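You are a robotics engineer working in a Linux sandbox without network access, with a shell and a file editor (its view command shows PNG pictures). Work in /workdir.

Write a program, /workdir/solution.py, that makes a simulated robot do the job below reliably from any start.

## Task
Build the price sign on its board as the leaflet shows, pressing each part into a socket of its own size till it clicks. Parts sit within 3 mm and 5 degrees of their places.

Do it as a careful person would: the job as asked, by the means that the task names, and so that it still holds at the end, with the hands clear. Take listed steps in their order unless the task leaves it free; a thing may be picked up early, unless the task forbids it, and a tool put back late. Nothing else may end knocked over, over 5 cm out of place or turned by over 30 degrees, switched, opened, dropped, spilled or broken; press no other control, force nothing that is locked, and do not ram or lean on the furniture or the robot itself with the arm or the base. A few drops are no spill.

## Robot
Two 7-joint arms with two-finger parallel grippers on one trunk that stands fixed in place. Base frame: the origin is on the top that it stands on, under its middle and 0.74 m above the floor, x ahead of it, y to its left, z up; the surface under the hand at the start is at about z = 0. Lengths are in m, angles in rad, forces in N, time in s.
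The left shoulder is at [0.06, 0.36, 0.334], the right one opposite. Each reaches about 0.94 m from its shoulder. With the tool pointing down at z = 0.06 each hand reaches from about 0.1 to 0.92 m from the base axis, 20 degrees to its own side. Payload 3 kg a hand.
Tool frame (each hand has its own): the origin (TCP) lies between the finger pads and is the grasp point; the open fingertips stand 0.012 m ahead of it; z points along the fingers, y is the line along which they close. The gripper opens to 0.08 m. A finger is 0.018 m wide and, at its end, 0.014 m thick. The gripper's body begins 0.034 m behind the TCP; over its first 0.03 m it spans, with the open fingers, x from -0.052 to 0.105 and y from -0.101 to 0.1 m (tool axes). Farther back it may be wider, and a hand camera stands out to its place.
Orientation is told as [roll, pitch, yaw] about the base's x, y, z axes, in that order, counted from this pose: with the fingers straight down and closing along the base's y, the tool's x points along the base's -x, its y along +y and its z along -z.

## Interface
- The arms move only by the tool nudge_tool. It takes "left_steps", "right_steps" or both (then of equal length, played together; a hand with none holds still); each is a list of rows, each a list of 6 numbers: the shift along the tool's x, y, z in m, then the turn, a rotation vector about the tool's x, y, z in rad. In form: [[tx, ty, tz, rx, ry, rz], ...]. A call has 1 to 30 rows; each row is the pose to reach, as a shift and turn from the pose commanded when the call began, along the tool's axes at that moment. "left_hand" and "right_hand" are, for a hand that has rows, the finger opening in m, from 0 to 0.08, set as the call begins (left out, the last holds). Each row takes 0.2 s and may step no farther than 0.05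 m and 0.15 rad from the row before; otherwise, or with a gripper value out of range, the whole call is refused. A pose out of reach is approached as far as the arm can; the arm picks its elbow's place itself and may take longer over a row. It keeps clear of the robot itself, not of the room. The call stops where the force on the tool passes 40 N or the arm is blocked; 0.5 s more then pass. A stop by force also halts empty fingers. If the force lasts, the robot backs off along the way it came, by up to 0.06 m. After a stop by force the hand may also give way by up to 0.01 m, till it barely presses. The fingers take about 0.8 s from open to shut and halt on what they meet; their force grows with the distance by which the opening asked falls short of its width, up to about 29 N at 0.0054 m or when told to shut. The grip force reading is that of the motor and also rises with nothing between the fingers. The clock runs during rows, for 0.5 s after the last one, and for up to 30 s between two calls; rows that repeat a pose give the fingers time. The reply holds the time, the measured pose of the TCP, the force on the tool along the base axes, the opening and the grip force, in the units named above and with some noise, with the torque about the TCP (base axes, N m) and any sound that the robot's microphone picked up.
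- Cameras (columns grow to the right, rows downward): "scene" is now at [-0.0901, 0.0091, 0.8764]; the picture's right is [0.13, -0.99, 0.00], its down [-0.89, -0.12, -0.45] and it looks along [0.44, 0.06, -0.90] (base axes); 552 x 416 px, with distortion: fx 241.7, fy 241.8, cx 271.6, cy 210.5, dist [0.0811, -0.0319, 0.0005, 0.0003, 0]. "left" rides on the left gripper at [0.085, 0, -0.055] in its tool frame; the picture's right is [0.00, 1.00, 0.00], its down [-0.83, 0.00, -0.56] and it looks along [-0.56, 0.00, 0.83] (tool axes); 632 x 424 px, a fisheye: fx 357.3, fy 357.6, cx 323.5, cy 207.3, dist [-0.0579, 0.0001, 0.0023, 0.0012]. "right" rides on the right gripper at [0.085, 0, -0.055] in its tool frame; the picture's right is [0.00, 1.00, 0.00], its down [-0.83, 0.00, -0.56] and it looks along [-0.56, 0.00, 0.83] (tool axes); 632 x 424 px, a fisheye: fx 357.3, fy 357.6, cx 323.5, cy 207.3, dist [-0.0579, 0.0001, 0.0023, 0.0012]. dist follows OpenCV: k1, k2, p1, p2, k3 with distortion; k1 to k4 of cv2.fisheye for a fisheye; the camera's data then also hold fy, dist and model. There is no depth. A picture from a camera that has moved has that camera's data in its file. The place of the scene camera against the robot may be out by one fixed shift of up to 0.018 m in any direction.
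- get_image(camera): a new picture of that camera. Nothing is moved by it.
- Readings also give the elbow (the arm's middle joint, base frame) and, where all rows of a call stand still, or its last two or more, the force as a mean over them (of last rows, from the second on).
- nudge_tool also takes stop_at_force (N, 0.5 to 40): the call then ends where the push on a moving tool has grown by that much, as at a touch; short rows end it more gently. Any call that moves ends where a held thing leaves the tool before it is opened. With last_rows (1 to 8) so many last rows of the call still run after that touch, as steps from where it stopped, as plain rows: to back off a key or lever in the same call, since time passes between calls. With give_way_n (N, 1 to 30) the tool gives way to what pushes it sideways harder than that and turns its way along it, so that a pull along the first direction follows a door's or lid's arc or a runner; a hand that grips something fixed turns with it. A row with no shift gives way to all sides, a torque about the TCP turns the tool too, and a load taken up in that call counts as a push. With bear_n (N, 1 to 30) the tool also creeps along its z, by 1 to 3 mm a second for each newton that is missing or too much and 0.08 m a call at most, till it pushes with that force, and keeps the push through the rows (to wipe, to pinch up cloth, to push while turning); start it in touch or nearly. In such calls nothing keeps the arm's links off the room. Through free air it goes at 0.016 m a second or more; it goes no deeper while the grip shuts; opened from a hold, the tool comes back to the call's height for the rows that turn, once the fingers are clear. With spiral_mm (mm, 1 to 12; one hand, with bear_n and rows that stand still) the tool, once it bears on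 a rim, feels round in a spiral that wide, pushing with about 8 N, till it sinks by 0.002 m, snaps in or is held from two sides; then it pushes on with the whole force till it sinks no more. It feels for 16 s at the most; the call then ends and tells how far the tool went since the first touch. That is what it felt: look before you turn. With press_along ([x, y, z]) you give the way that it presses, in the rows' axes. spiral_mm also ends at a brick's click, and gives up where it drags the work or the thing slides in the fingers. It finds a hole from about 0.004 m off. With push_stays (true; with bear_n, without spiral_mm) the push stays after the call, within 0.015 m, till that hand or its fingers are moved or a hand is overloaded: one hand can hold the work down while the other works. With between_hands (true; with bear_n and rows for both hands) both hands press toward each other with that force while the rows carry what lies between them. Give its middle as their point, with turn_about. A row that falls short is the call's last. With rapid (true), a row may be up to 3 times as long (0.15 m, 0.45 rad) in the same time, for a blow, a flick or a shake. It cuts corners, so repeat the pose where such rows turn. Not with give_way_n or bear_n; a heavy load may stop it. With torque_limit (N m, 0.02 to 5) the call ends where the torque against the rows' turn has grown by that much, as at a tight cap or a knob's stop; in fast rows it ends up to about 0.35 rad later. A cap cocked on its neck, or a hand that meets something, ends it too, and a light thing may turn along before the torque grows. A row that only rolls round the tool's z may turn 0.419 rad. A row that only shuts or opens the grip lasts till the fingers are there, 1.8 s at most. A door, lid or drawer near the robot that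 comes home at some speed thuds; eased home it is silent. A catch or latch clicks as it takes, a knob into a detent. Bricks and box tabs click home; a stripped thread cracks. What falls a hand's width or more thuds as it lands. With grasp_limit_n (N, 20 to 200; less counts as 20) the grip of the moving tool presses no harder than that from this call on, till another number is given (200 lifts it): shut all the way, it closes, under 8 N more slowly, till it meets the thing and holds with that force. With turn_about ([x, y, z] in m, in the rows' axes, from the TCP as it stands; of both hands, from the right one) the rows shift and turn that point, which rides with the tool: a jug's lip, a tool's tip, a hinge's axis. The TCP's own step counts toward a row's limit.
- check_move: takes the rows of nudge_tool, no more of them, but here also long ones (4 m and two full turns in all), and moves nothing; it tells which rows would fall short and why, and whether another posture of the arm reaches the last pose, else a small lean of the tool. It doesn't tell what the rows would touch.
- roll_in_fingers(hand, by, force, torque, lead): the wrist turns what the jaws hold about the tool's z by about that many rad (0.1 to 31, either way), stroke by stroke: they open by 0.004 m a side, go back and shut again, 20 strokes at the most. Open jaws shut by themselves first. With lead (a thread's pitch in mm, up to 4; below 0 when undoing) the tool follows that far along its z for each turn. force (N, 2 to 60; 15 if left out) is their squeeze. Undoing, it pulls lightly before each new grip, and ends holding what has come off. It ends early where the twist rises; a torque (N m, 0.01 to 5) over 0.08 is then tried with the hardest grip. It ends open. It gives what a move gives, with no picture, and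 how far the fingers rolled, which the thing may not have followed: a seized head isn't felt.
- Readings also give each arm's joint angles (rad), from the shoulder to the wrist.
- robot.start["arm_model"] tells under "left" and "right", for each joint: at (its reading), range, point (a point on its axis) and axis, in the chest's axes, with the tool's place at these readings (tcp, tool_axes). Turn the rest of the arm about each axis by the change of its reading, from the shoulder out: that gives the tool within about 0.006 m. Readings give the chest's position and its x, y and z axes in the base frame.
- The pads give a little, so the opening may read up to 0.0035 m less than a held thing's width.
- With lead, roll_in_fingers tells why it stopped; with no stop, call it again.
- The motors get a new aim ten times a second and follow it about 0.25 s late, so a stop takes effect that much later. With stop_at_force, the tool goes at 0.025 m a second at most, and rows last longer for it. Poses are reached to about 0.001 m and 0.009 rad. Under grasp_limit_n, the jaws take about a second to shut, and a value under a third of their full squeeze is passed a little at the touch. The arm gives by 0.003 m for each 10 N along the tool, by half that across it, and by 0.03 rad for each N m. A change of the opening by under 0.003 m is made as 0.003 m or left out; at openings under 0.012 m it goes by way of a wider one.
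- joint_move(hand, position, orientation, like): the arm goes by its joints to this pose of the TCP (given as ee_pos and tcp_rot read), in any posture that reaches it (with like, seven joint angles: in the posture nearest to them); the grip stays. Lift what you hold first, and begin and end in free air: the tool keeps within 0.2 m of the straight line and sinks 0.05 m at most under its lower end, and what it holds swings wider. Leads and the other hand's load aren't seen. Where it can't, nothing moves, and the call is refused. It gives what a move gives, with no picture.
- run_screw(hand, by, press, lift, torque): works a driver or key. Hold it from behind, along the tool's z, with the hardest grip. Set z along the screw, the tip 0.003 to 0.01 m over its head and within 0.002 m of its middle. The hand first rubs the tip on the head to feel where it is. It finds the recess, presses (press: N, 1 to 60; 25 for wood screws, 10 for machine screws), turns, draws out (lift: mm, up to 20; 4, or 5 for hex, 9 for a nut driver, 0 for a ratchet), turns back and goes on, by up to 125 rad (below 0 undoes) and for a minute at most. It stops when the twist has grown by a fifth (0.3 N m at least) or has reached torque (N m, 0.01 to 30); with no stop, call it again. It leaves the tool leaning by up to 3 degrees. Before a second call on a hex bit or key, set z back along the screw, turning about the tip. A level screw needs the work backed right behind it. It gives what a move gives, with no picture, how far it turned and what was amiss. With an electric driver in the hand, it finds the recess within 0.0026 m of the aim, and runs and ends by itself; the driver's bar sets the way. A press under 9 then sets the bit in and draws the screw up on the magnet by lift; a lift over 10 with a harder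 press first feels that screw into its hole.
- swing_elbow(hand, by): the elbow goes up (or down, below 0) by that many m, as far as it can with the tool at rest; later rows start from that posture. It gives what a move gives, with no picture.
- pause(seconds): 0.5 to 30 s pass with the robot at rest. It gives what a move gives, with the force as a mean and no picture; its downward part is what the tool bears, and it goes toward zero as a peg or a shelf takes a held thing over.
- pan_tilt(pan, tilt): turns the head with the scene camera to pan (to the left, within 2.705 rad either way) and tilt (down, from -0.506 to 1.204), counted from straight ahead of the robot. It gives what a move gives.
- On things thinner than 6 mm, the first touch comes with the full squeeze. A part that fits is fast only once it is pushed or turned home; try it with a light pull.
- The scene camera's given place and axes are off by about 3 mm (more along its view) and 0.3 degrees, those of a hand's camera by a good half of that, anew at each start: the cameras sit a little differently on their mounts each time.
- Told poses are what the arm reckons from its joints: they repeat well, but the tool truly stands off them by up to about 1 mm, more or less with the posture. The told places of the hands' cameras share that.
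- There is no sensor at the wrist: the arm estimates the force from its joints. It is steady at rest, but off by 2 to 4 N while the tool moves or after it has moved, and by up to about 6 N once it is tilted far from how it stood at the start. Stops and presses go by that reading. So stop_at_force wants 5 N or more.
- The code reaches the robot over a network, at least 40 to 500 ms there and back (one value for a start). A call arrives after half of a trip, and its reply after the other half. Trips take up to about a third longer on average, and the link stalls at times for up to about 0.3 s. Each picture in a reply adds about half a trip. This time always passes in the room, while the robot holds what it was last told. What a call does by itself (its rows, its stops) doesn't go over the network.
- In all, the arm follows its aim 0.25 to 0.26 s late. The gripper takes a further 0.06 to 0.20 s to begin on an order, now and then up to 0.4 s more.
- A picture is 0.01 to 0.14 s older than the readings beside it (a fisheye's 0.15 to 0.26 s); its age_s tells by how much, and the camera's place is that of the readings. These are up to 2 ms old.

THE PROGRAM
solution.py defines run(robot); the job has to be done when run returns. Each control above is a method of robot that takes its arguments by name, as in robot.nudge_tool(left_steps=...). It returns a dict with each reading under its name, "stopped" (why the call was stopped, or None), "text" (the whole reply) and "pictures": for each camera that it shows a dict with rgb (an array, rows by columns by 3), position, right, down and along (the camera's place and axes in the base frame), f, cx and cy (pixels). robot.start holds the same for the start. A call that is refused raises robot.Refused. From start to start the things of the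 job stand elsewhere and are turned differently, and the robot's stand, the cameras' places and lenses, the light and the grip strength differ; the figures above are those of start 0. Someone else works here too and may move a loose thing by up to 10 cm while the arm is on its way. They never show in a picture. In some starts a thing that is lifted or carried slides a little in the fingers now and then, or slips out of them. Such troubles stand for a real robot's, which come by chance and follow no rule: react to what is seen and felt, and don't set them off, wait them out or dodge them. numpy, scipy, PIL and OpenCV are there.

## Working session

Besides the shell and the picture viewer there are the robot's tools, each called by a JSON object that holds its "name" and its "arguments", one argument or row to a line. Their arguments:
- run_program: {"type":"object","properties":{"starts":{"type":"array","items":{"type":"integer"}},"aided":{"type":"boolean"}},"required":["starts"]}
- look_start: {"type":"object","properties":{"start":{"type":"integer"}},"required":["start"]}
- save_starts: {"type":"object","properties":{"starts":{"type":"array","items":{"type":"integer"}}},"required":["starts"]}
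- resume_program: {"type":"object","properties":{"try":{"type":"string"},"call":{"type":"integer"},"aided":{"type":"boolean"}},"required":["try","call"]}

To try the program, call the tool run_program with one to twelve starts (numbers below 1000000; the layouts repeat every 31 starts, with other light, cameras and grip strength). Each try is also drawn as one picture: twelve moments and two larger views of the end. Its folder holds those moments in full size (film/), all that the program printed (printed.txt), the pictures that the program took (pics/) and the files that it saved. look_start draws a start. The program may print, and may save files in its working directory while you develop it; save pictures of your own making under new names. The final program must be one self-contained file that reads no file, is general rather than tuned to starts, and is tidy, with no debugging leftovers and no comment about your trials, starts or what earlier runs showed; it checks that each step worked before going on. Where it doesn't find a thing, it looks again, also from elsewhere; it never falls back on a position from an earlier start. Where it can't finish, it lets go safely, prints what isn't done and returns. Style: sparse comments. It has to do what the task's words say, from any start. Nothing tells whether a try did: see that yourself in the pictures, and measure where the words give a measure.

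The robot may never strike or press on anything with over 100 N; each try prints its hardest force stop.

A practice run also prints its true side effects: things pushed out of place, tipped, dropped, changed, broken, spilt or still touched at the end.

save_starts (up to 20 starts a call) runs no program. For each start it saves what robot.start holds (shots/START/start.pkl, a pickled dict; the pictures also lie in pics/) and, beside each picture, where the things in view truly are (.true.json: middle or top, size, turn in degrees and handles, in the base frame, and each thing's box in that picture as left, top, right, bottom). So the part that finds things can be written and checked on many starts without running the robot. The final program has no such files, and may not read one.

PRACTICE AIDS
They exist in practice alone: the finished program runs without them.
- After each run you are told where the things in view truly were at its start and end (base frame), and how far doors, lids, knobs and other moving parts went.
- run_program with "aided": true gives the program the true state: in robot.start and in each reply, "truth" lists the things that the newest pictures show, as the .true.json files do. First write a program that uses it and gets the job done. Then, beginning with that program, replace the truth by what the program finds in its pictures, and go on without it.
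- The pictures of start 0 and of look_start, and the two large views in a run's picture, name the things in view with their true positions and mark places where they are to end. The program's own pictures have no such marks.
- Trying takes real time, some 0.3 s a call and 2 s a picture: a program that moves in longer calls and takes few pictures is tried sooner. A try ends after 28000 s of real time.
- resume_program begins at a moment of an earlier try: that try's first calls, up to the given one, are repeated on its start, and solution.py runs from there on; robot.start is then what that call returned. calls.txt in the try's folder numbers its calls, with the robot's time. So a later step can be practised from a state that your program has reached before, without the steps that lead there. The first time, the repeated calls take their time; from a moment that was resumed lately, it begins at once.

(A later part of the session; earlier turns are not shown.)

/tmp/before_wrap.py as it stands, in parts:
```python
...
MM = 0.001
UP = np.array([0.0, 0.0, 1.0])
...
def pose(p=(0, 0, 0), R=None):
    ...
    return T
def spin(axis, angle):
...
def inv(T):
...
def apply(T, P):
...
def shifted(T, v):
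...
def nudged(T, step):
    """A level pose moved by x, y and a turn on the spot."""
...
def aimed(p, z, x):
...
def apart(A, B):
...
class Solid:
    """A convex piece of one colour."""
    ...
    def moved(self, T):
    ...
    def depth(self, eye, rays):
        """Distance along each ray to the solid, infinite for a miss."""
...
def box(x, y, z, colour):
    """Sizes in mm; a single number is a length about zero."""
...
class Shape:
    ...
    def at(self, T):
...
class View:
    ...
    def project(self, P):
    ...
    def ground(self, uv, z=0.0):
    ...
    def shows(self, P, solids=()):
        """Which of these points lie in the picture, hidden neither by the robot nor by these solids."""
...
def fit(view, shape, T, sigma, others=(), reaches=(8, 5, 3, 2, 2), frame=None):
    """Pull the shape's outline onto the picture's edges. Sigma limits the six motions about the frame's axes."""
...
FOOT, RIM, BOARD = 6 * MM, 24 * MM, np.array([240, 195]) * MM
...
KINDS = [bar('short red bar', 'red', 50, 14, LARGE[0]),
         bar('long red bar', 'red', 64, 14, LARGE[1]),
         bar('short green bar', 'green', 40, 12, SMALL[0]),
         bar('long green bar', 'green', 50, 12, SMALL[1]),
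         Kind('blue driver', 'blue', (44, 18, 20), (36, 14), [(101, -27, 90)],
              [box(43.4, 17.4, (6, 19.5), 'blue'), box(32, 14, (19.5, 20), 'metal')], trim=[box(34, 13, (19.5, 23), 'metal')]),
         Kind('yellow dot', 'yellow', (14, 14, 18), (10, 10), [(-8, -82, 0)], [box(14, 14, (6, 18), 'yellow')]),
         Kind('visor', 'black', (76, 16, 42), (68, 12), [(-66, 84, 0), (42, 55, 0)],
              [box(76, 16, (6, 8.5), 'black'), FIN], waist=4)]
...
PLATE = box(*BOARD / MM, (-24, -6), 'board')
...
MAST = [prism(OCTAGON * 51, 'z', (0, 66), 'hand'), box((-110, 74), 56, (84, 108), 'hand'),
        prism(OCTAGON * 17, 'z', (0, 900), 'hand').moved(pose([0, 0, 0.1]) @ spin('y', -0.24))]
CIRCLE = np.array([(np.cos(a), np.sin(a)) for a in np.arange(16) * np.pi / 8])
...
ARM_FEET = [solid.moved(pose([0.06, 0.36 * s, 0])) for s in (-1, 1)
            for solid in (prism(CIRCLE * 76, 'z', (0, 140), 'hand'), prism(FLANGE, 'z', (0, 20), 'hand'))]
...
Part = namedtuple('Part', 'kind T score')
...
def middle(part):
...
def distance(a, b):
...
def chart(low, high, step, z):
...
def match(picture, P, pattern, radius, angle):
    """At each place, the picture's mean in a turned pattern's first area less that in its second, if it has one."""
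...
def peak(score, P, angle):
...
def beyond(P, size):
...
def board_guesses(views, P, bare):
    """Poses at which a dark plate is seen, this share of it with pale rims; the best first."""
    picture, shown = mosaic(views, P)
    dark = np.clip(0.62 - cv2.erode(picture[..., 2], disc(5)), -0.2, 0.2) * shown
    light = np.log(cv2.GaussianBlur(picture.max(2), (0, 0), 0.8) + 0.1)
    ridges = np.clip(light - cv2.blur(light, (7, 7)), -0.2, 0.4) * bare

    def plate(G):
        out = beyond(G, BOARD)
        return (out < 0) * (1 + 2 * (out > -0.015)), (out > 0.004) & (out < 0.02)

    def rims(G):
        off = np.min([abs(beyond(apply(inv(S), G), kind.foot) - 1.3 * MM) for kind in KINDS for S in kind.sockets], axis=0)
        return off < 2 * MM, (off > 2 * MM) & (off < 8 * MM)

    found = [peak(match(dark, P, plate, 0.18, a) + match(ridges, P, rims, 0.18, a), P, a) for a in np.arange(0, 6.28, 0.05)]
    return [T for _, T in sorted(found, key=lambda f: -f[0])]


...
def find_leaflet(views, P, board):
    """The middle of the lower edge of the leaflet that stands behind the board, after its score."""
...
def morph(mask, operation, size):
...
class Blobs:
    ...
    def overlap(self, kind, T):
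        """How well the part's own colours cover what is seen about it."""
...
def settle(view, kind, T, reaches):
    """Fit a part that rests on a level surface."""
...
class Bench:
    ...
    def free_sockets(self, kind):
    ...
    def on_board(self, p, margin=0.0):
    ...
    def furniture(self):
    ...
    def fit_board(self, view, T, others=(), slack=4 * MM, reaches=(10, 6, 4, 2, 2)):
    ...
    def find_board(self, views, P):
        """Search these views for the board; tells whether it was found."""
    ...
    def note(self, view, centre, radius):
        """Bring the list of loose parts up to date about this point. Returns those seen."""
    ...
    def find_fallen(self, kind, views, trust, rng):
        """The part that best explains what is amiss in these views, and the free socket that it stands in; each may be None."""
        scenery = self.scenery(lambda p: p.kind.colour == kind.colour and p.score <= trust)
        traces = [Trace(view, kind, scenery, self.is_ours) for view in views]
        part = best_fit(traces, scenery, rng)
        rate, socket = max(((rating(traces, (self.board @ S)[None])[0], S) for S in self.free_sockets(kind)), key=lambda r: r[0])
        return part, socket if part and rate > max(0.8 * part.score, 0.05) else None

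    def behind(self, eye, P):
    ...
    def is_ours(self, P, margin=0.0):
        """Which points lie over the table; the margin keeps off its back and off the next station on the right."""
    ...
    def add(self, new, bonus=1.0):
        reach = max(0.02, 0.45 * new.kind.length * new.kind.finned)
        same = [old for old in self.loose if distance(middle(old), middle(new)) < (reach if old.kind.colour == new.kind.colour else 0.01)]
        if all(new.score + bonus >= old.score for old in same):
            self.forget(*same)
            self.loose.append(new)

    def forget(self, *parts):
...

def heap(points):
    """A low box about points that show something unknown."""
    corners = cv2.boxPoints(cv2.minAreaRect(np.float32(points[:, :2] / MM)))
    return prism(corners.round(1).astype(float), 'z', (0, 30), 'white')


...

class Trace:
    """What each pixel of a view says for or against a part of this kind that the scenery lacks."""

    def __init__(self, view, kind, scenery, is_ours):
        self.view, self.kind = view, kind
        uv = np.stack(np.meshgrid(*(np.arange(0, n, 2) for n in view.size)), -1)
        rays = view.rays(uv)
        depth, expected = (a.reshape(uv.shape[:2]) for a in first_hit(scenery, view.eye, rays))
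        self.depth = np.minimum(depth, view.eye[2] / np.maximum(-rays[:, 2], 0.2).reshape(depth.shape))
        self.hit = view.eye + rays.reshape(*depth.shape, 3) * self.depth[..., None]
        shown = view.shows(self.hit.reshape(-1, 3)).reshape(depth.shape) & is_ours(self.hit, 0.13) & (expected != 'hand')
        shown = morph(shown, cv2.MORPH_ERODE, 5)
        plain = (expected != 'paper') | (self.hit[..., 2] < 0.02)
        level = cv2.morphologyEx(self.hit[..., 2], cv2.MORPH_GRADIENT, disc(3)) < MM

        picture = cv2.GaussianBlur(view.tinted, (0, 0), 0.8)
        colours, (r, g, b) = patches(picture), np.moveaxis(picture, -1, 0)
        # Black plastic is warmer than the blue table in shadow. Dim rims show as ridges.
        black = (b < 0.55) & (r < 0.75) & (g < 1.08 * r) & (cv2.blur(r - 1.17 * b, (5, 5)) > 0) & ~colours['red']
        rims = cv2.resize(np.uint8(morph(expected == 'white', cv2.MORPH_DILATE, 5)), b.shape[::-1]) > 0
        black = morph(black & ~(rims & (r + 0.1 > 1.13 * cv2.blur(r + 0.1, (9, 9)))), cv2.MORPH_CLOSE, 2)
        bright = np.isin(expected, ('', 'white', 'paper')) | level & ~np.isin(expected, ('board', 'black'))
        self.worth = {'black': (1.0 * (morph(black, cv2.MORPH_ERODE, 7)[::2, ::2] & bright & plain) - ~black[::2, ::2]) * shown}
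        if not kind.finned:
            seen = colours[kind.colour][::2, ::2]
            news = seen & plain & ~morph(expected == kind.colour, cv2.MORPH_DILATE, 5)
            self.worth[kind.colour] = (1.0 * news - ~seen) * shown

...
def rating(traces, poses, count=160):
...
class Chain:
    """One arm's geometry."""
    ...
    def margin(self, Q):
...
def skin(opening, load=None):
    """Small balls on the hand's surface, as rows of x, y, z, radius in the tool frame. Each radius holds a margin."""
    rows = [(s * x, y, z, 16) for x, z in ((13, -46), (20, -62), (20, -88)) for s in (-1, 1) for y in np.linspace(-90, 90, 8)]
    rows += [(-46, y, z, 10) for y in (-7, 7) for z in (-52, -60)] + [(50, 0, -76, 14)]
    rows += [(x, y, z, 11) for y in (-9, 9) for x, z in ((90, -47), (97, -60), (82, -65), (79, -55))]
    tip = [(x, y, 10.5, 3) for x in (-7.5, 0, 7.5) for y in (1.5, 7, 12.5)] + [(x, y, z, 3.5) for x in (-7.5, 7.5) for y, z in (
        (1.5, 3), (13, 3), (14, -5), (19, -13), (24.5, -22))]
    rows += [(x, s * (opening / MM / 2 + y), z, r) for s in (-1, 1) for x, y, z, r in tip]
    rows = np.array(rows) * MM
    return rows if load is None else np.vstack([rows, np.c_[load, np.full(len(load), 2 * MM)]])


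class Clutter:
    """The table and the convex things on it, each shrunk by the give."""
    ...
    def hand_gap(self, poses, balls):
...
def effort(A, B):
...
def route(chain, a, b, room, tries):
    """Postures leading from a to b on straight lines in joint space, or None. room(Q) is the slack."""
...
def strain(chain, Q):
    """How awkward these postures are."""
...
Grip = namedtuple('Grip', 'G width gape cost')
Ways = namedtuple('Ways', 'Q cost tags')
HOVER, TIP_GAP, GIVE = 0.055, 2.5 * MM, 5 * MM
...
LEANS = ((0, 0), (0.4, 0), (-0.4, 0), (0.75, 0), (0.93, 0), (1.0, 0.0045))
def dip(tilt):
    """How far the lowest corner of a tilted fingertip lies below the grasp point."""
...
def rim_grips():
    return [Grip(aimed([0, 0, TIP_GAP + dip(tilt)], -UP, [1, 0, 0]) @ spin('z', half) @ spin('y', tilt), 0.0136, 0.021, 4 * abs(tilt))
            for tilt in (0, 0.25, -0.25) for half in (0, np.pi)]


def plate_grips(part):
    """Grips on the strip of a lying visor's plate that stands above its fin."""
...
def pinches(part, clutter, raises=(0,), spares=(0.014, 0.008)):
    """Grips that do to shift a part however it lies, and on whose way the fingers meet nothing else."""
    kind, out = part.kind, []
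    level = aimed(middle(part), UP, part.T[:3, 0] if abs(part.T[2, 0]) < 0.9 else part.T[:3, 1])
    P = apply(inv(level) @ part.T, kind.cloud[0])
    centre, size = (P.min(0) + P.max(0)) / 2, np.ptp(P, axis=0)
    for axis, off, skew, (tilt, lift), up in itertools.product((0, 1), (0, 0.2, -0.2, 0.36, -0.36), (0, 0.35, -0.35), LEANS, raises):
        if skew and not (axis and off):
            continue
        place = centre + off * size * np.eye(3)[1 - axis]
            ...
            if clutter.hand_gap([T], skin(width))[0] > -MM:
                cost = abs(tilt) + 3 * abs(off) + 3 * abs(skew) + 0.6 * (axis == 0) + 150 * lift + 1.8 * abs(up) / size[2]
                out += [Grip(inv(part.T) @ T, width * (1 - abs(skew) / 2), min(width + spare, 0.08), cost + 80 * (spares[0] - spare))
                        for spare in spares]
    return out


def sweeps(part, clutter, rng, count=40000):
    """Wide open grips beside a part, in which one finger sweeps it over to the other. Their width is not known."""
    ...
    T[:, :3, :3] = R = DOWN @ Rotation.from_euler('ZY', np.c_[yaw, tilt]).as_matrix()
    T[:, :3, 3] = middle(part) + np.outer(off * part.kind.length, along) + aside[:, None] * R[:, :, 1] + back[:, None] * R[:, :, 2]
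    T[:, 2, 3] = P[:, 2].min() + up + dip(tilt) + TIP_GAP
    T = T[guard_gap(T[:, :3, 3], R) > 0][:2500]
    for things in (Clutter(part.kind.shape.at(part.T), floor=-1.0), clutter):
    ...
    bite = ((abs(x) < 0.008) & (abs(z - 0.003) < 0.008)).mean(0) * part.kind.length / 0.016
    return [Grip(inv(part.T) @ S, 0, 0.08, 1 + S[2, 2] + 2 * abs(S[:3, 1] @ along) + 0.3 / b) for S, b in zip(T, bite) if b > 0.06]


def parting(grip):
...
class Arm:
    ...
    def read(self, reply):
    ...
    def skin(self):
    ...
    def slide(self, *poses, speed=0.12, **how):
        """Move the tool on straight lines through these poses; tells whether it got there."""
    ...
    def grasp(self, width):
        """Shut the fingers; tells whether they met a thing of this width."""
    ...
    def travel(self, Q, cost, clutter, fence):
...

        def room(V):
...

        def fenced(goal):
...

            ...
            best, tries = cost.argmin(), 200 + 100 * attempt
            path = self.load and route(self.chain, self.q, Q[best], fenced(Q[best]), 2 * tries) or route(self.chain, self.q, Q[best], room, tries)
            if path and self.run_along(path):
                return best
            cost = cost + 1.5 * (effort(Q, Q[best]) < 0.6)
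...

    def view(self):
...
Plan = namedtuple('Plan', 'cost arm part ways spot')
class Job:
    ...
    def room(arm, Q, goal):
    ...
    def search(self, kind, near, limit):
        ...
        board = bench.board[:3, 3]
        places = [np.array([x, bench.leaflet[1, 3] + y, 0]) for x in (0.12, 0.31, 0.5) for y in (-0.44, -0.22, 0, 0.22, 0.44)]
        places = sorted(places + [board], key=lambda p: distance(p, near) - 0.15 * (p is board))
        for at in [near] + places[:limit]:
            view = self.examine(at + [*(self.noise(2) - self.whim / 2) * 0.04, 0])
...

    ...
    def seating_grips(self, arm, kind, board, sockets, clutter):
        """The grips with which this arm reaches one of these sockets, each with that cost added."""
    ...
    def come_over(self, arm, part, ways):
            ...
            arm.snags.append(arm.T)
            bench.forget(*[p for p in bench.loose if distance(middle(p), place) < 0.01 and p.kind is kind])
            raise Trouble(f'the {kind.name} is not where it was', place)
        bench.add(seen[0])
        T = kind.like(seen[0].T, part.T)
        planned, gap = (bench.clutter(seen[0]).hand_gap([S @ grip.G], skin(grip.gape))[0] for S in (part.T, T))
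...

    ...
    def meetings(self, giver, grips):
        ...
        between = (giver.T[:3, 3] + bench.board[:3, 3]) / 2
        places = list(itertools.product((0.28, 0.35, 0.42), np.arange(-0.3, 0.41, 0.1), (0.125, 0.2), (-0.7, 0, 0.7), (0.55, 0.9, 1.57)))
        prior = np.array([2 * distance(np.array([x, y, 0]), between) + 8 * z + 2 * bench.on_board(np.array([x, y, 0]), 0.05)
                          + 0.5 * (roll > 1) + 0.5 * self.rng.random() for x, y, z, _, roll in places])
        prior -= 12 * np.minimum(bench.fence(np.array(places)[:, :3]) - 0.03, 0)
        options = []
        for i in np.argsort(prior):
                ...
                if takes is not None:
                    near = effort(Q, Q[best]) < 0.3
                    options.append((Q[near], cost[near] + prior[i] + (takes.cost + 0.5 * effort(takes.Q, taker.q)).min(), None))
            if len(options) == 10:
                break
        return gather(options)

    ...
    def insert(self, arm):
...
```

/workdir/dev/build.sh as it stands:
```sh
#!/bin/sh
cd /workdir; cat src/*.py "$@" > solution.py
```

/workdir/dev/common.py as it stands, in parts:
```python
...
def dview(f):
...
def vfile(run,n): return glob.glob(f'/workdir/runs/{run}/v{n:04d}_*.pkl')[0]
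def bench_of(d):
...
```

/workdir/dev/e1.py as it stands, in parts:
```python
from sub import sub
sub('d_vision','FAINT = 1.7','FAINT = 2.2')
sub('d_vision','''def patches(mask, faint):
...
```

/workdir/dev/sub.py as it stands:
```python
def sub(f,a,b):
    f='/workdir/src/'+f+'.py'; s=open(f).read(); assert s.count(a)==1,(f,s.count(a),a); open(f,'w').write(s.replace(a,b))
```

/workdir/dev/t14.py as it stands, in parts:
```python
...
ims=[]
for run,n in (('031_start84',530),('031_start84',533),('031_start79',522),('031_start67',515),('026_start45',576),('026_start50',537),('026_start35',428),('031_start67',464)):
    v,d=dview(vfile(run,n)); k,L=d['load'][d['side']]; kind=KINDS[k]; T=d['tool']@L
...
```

```bash
cd /workdir/dev; cat > ed.py <<'E'
import collections
R=collections.defaultdict(dict)
def r(f,n,text,count=1): R[f][n]=(text.strip('\n'),count)
r('b_shape',40,"""
    corners = [np.insert(np.array(p, float), 'xyz'.index(axis), h) for p in outline for h in span]
    return Solid(np.array(corners) * MM, colour)""")
r('b_shape',77,"""
            whole.P = np.vstack([whole.P, apply(T, shape.P[keep][::2])])
            whole.colour = np.r_[whole.colour, shape.colour[keep][::2]]""")
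r('c_cam',33,"""
            x, y = (x * g + 2 * k[2] * x * y + k[3] * (r2 + 2 * x * x),
                    y * g + k[2] * (r2 + 2 * y * y) + 2 * k[3] * x * y)""")
r('d_things',64,"""
              [box(43.4, 17.4, (6, 19.5), 'blue'), box(32, 14, (19.5, 20), 'metal')],
              trim=[box(34, 13, (19.5, 23), 'metal')]),""")
r('d_vision',75,"""
        off = np.min([abs(beyond(apply(inv(S), G), k.foot) - 1.3 * MM) for k in KINDS for S in k.sockets], axis=0)""")
r('d_vision',78,"""
    found = [peak(match(dark, P, plate, 0.18, a) + match(ridges, P, rims, 0.18, a), P, a)
             for a in np.arange(0, 6.28, 0.05)]""")
r('d_vision',96,"""
    found = [peak(match(pale, P, edge, 0.27, a) * near, P, a) for a in np.arange(-0.3, 0.3, 0.012)]
    return max(found, key=lambda f: f[0])""")
r('d_vision',134,"""
    joined = {c: morph(m | faint[c], cv2.MORPH_CLOSE, 1 if c == 'blue' else 5) for c, m in plain.items()}
    return {c: ndimage.binary_propagation(m, np.ones((3, 3)), joined[c]) for c, m in plain.items()}""",2)
r('d_vision',154,"""
        light = cv2.medianBlur(np.minimum(picture[..., 2], 1.2), 5)
        around = cv2.morphologyEx(light, cv2.MORPH_CLOSE, np.ones((65, 65)))""")
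r('d_vision',162,"""
            solid = morph(mask, cv2.MORPH_OPEN, 15 if colour == 'black' else 5)
            n, labels, _, middles = cv2.connectedComponentsWithStats(np.uint8(solid))""")
r('d_vision',164,"""
                own, (u, v) = labels == i, middles[i].astype(int)
                if self.near[v, u] and own.sum() > 70 and self.shown[own].mean() > 0.3:""",2)
r('d_vision',171,"""
        off = np.linalg.norm(P[..., :2] - apply(T, kind.middle)[:2], axis=2)
        reach = (off < kind.length / 2 + 0.03) & self.shown[::2, ::2]""")
r('d_vision',203,"""
        guesses.sort(key=lambda g: -g[1].score)
        guesses = [(kind, settle(self.view, kind, f.T, (3, 2))) for kind, f in guesses[:4]]
        parts = [Part(kind, f.T, f.score * self.overlap(kind, f.T)) for kind, f in guesses]
        return max(parts, key=lambda p: p.score, default=None)""",2)
r('d_world',41,"""
        pieces = [s for k, T in parts for s in k.shape.at(T)]
        return MAST + ARM_FEET + self.stands + [PLATE.moved(self.board)] + rims + pieces""")
r('d_world',55,"""
        sigma = slack * np.array([1, 1, 0.5, 2, 2, 8])
        return fit(view, self.shape, T, sigma, view.solids + list(others), reaches)""")
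r('d_world',90,"""
        self.strays = [s for s in self.strays if not any(explains(p, s) for p in self.loose)]""")
r('d_world',94,'''
        """The part that best explains these views, and the free socket that it stands in; each may be None."""''')
r('d_world',98,"""
        rate, socket = max(((rating(traces, (self.board @ S)[None])[0], S) for S in self.free_sockets(kind)),
                           key=lambda r: r[0])""")
r('d_world',117,"""
        same = [old for old in self.loose
                if distance(middle(old), middle(new)) < (reach if old.kind.colour == new.kind.colour else 0.01)]""")
r('d_y_traces',15,"""
        shown = view.shows(self.hit.reshape(-1, 3)).reshape(depth.shape)
        shown = morph(shown & is_ours(self.hit, 0.13) & (expected != 'hand'), cv2.MORPH_ERODE, 5)""",2)
r('d_y_traces',27,"""
        news = morph(black, cv2.MORPH_ERODE, 7)[::2, ::2] & bright & plain
        self.worth = {'black': (1.0 * news - ~black[::2, ::2]) * shown}""")
r('d_y_traces',40,"""
        u, v = cells(self.view.project(P) / 2, self.depth.shape[::-1])""")
r('d_y_traces',68,"""
        i, j = cells((P[..., :2] + X[:, None, :2] - low) / step, ground.shape)""")
r('d_y_traces',80,"""
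        parents = X[rng.choice(order, 500)]
        X = np.vstack([X[order], parents + spread * rng.normal(0, [0.008, 0.008, 0.35, 0.2, 0.8], (500, 5))])""")
r('e_arm',8,"""
# Balls that cover the right arm and, mirrored, the left: frame (0 is the base, 8 the tool), x, y, z, radius.""")
r('f_plan',7,"""
    rows = [(s * x, y, z, 16) for x, z in ((13, -46), (20, -62), (20, -88)) for s in (-1, 1)
            for y in np.linspace(-90, 90, 8)]""")
r('f_plan',10,"""
    tip = [(x, y, 10.5, 3) for x in (-7.5, 0, 7.5) for y in (1.5, 7, 12.5)]
    tip += [(x, y, z, 3.5) for x in (-7.5, 7.5) for y, z in ((1.5, 3), (13, 3), (14, -5), (19, -13), (24.5, -22))]""",2)
r('f_plan',127,"""
    twisted, stretched = Q[:, 2] ** 2 + Q[:, 4] ** 2, np.maximum(Q[:, 3] + 1, 0)
    return 0.1 / np.maximum(chain.margin(Q), 0.01) + 0.12 * twisted + 3 * stretched""")
r('f_plan2',38,"""
    return [Grip(aimed([0, 0, TIP_GAP + dip(tilt)], -UP, [1, 0, 0]) @ spin('z', half) @ spin('y', tilt),
                 0.0136, 0.021, 4 * abs(tilt))""")
r('f_plan2',47,"""
    down = side @ aimed([0, 0, 0], [0, -1, 0], [1, 0, 0])
    return [Grip(shifted(down, apply(side, [x, TIP_GAP + dip(tilt), 0.00425])) @ spin('z', half) @ spin('y', tilt),
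                 0.0085, 0.021, abs(tilt) + 25 * abs(x))
            for x in (0, 0.025, -0.025) for tilt, _ in LEANS for half in (0, np.pi)]""",2)
r('f_plan2',57,"""
    choices = (0, 1), (0, 0.2, -0.2, 0.36, -0.36), (0, 0.35, -0.35), LEANS, raises
    for axis, off, skew, (tilt, lift), up in itertools.product(*choices):""")
r('f_plan2',71,"""
                cost = abs(tilt) + 3 * abs(off) + 3 * abs(skew) + 0.6 * (axis == 0)
                cost += 150 * lift + 1.8 * abs(up) / size[2]
                out += [Grip(inv(part.T) @ T, width * (1 - abs(skew) / 2), min(width + spare, 0.08),
                             cost + 80 * (spares[0] - spare)) for spare in spares]""",3)
r('f_plan2',80,"""
    ranges = np.array([(0, 2 * np.pi), (-0.5, 1.05), (-0.45, 0.45), (-0.032, 0.032), (-0.011, -0.003), (0, 0.006)])
    yaw, tilt, off, aside, back, up = rng.uniform(*ranges.T, (count, 6)).T""")
r('f_plan2',83,"""
    T[:, :3, 3] = middle(part) + np.outer(off * part.kind.length, along)
    T[:, :3, 3] += aside[:, None] * R[:, :, 1] + back[:, None] * R[:, :, 2]""")
r('f_plan2',90,"""
    return [Grip(inv(part.T) @ S, 0, 0.08, 1 + S[2, 2] + 2 * abs(S[:3, 1] @ along) + 0.3 / b)
            for S, b in zip(T, bite) if b > 0.06]""")
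r('f_plan2',108,"""
    Q, cost, tags = zip(*options)
    return Ways(np.vstack(Q), np.concatenate(cost), [tag for tag, rows in zip(tags, Q) for _ in rows])""")
r('f_plan2',112,'''
    """Postures at the first pose from which the hand slides clear of all things through the others, and costs."""''')
r('f_plan2',117,"""
    if (apart(end, pose(arm.chain.base)) > 0.95 or clutter.hand_gap(poses, hand).min() < 0
            or clutter.hand_gap(path(0.012), hand).min() < 0):""")
r('g_hand',138,"""
            path = self.load and route(self.chain, self.q, Q[best], fenced(Q[best]), 2 * tries)
            path = path or route(self.chain, self.q, Q[best], room, tries)""")
r('h_job',142,"""
        places = [np.array([x, bench.leaflet[1, 3] + y, 0])
                  for x in (0.12, 0.31, 0.5) for y in (-0.44, -0.22, 0, 0.22, 0.44)]""")
r('h_job',229,"""
            free = room[i] > kind.length / 2 + 0.008
            if free and len(chosen) < 8 and all(distance(grid[i], p) > 0.05 for p in chosen):""")
r('h_job',267,"""
        takes = self.takes(part, sweeps(part, clutter, self.rng), clutter)
        return [Plan(8 + ways.cost.min(), arm, part, ways, None) for arm, ways in takes]""")
r('h_job',271,"""
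        stages = ((self.direct, 0, 4.5), (self.detour, 0, 9), (self.detour, GIVE / 2, 12), (self.detour, GIVE, 12),
                  (self.sweeping, 0, 15), (self.sweeping, GIVE, 0))
        for planner, give, easy in stages:""",2)
r('h_job',287,"""
        sockets = [(kind, S) for kind in KINDS for S in bench.free_sockets(kind)]
        for kind, socket in sorted(sockets, key=lambda s: (board @ s[1])[0, 3]):
            grips = [g for arm in self.arms for g in self.seating_grips(arm, kind, board, [socket], clutter)]
            total += max(min((g.cost for g in grips if g.width == kind.waist), default=12) - 1.8, 0)""",3)
r('h_job',301,"""
        choices = (0, 0.2, -0.2, 0.38, -0.38), (0.037, 0.022), np.arange(12) * np.pi / 6
        for turn, far, angle in itertools.product(*choices):""")
r('h_job',304,"""
            in_the_way = sum(beyond(apply(inv(board), V), BOARD).min() < 0.004 for V in loose)
            cost = 20 * far + 3 * abs(turn) + 1.5 * in_the_way""")
r('h_job',314,"""
        move = nudged(bench.board, step) @ inv(bench.board)
        for arm, ways in self.takes(handle, grips, Clutter(bench.furniture()), move):""")
r('h_job',378,"""
        bench.forget(*[p for p in bench.loose
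                       if distance(middle(p), middle(part)) < 0.015 and p.kind.colour == kind.colour])
        bench.strays = [s for s in bench.strays if not explains(part, s)]""",2)
r('h_job',383,"""
            takes = self.takes(part, grips + plate_grips(part), clutter)
            for arm, ways in takes or self.takes(part, sweeps(part, clutter, self.rng), clutter):""")
r('h_job',413,"""
        grips = [Grip(aimed([0, 0, kind.height + 0.012], -UP, [*side, 0]), 0, 0, 0) for side in CIRCLE[::4]]""")
r('h_job',452,"""
        places = list(itertools.product((0.28, 0.35, 0.42), np.arange(-0.3, 0.41, 0.1), (0.125, 0.2),
                                        (-0.7, 0, 0.7), (0.55, 0.9, 1.57)))
        prior = np.array([2 * distance(p[:3], between) + 8 * p[2] + 2 * bench.on_board(p[:3], 0.05)
                          + 0.5 * (p[4] > 1) + 0.5 * self.rng.random() for p in np.array(places)])""",3)
r('h_job',467,"""
                    near = effort(Q, Q[best]) < 0.3
                    taking = (takes.cost + 0.5 * effort(takes.Q, taker.q)).min()
                    options.append((Q[near], cost[near] + prior[i] + taking, None))""",2)
r('h_job',504,"""
            arrived = taker.slide(goal @ pose([0, 0, -kind.height])) and taker.slide(goal, stop_at_force=12)
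            if arrived and taker.grasp(grip.width):""")
r('h_job',594,"""
        sigma = [0.3 * MM, 0.3 * MM, 3 * MM, 0.03, 0.03, 0.02]
        f = fit(view, kind.shape, seat, sigma, view.solids + [PLATE.moved(board.T)])""")
r('h_job',623,"""
        sockets, clutter = bench.free_sockets(kind), bench.clutter()
        seating = {arm: self.seating_grips(arm, kind, bench.board, sockets, clutter) for arm in self.arms}""")
for f,e in R.items():
    p=f'/workdir/src/{f}.py'; L=open(p).read().split('\n')
    for n in sorted(e,reverse=True):
        text,c=e[n]
        if c>1: print(f,n,'drops:',[l.strip()[:70] for l in L[n-1:n-1+c]])
        L[n-1:n-1+c]=text.split('\n')
    open(p,'w').write('\n'.join(L))
from sub import sub
sub('d_world','''def heap(points):''','''def explains(part, stray):
    return distance(stray.V.mean(0), middle(part)) <= part.kind.length / 2 + 0.015


def heap(points):''')
sub('d_y_traces','''class Trace:''','''def cells(P, shape):
    """The two indices of the cells of a grid that are nearest to these points."""
    return np.moveaxis(np.clip(P + 0.5, 0, np.array(shape) - 1).astype(int), -1, 0)


class Trace:''')
import glob
for p in sorted(glob.glob('/workdir/src/*.py')):
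    s=open(p).read().strip('\n')+'\n'
    open(p,'w').write(s if 'a_head' in p else '\n\n'+s)
E
python3 ed.py; cd ..; dev/build.sh; python3 -c "
import solution
L=open('solution.py').read().split('\n'); print(len(L),max(map(len,L)),[i for i in range(len(L)-3) if not any(L[i:i+3])])"; diff /tmp/before_wrap.py solution.py | grep -c '^>'
```

```text
d_vision 203 drops: ['guesses = [(kind, settle(self.view, kind, f.T, (3, 2))) for kind, f in', 'return max((Part(kind, f.T, f.score * self.overlap(kind, f.T)) for kin']
d_vision 164 drops: ['own = labels == i', 'if self.near[int(middles[i, 1]), int(middles[i, 0])] and own.sum() > 7']
d_vision 134 drops: ['return {c: ndimage.binary_propagation(m, np.ones((3, 3)), morph(m | fa', 'for c, m in plain.items()}']
d_y_traces 15 drops: ['shown = view.shows(self.hit.reshape(-1, 3)).reshape(depth.shape) & is_', 'shown = morph(shown, cv2.MORPH_ERODE, 5)']
f_plan 10 drops: ['tip = [(x, y, 10.5, 3) for x in (-7.5, 0, 7.5) for y in (1.5, 7, 12.5)', '(1.5, 3), (13, 3), (14, -5), (19, -13), (24.5, -22))]']
f_plan2 71 drops: ['cost = abs(tilt) + 3 * abs(off) + 3 * abs(skew) + 0.6 * (axis == 0) + ', 'out += [Grip(inv(part.T) @ T, width * (1 - abs(skew) / 2), min(width +', 'for spare in spares]']
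f_plan2 47 drops: ['return [Grip(side @ aimed([x, TIP_GAP + dip(tilt), 0.00425], [0, -1, 0', '0.0085, 0.021, abs(tilt) + 25 * abs(x)) for x in (0, 0.025, -0.025) fo']
h_job 467 drops: ['near = effort(Q, Q[best]) < 0.3', 'options.append((Q[near], cost[near] + prior[i] + (takes.cost + 0.5 * e']
h_job 452 drops: ['places = list(itertools.product((0.28, 0.35, 0.42), np.arange(-0.3, 0.', 'prior = np.array([2 * distance(np.array([x, y, 0]), between) + 8 * z +', '+ 0.5 * (roll > 1) + 0.5 * self.rng.random() for x, y, z, _, roll in p']
h_job 378 drops: ['bench.forget(*[p for p in bench.loose if distance(middle(p), middle(pa', 'bench.strays = [s for s in bench.strays if distance(s.V.mean(0), middl']
h_job 287 drops: ['for kind, socket in sorted(((k, S) for k in KINDS for S in bench.free_', 'grips = [g for arm in self.arms for g in self.seating_grips(arm, kind,', 'total += max(min((g.cost for g in grips), default=12) - 1.8, 0)']
h_job 271 drops: ['for planner, give, easy in ((self.direct, 0, 4.5), (self.detour, 0, 9)', '(self.sweeping, 0, 15), (self.sweeping, GIVE, 0)):']
2154 120 []
125
```

```bash
cd /workdir/dev; export OMP_NUM_THREADS=1; mkdir -p /tmp/oldsrc; cp /tmp/before_wrap.py /tmp/oldsrc/all.py; cat > t20.py <<'E'
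from common import *
import hashlib
def h(*a): return hashlib.md5(repr([np.round(np.asarray(x,float),7).tolist() for x in a]).encode()).hexdigest()[:8]
out=[]
for run,ns,k in (('031_start84',(649,651,653,655),6),('031_start87',(535,537),5),('031_start74',(98,108),0)):
    V=[dview(vfile(run,n)) for n in ns]; d=V[0][1]; b=bench_of(d); v=V[0][0]
    seen=b.note(v,v.ground([v.size/2])[0],0.2); f=b.fit_board(v,b.board)
    part,s=b.find_fallen(KINDS[k],[x for x,_ in V],0.99,np.random.default_rng(0)); c=b.clutter()
    out+=[h(*[p.T for p in seen],len(b.strays)),h(f.T,f.score),h(part.T,part.score)]
    for p in [part]+seen[:2]:
        for g in (pinches(p,Clutter([])),plate_grips(p),sweeps(p,Clutter([]),np.random.default_rng(0)),rim_grips()): out.append(h(*[x.G for x in g],[x[1:] for x in g]))
fs=sorted(glob.glob('/workdir/runs/031_start62/v00[0-2]*_look.pkl'))[:8]; V=[dview(f)[0] for f in fs]; b=Bench(); P=chart([-0.06,-0.5],[0.76,0.7],3*MM,RIM)
b.find_board(V,P); out+=[h(b.board),h(find_leaflet(V,chart([-0.06,-0.5],[0.76,0.7],2*MM,0.0),b.board)[1]),h(skin(0.03)),h(strain(Chain('left'),np.ones((2,7))*-0.5))]
print(hashlib.md5(''.join(out).encode()).hexdigest(),len(out),out[:6],out[-4:])
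E
(SRC=/tmp/oldsrc python3 t20.py; SRC=/tmp/oldsrc python3 fake.py 9 21) > f0.txt 2>&1 & (python3 t20.py; python3 fake.py 9 21) > f1.txt 2>&1; wait; cat f0.txt f1.txt
```

```text
aeda4055e52899d9023679f12061ef03 37 ['84b7e6bf', '9fc05b8a', 'd04fcfd4', '692e5fc6', '4617582d', '8906bc21'] ['b21f6720', '79de1ad9', 'f0540861', 'b9d51f53']
9 36s moves 175 short 0 max 5.0 {'short red[254. 368.] g1.2': 1, 'detour': 4, 'shift [  19.05  -11.   -200.  ] at 6 True': 1}  
21 25s moves 155 short 0 max 4.8 {'short red[173. 265.] g1.4': 1, 'detour': 3, 'shift [-11.    19.05   0.  ] at 17 True': 1}  
aeda4055e52899d9023679f12061ef03 37 ['84b7e6bf', '9fc05b8a', 'd04fcfd4', '692e5fc6', '4617582d', '8906bc21'] ['b21f6720', '79de1ad9', 'f0540861', 'b9d51f53']
9 39s moves 175 short 0 max 5.0 {'short red[254. 368.] g1.2': 1, 'detour': 4, 'shift [  19.05  -11.   -200.  ] at 6 True': 1}  
21 26s moves 155 short 0 max 4.8 {'short red[173. 265.] g1.4': 1, 'detour': 3, 'shift [-11.    19.05   0.  ] at 17 True': 1}  
```

```bash
cd /workdir; dev/build.sh dev/logged.py dev/debug.py; df -h /workdir | tail -1; du -sh runs
```

```text
/dev/vda        252G  9.2G   73G  12% /
7.6G	runs
```

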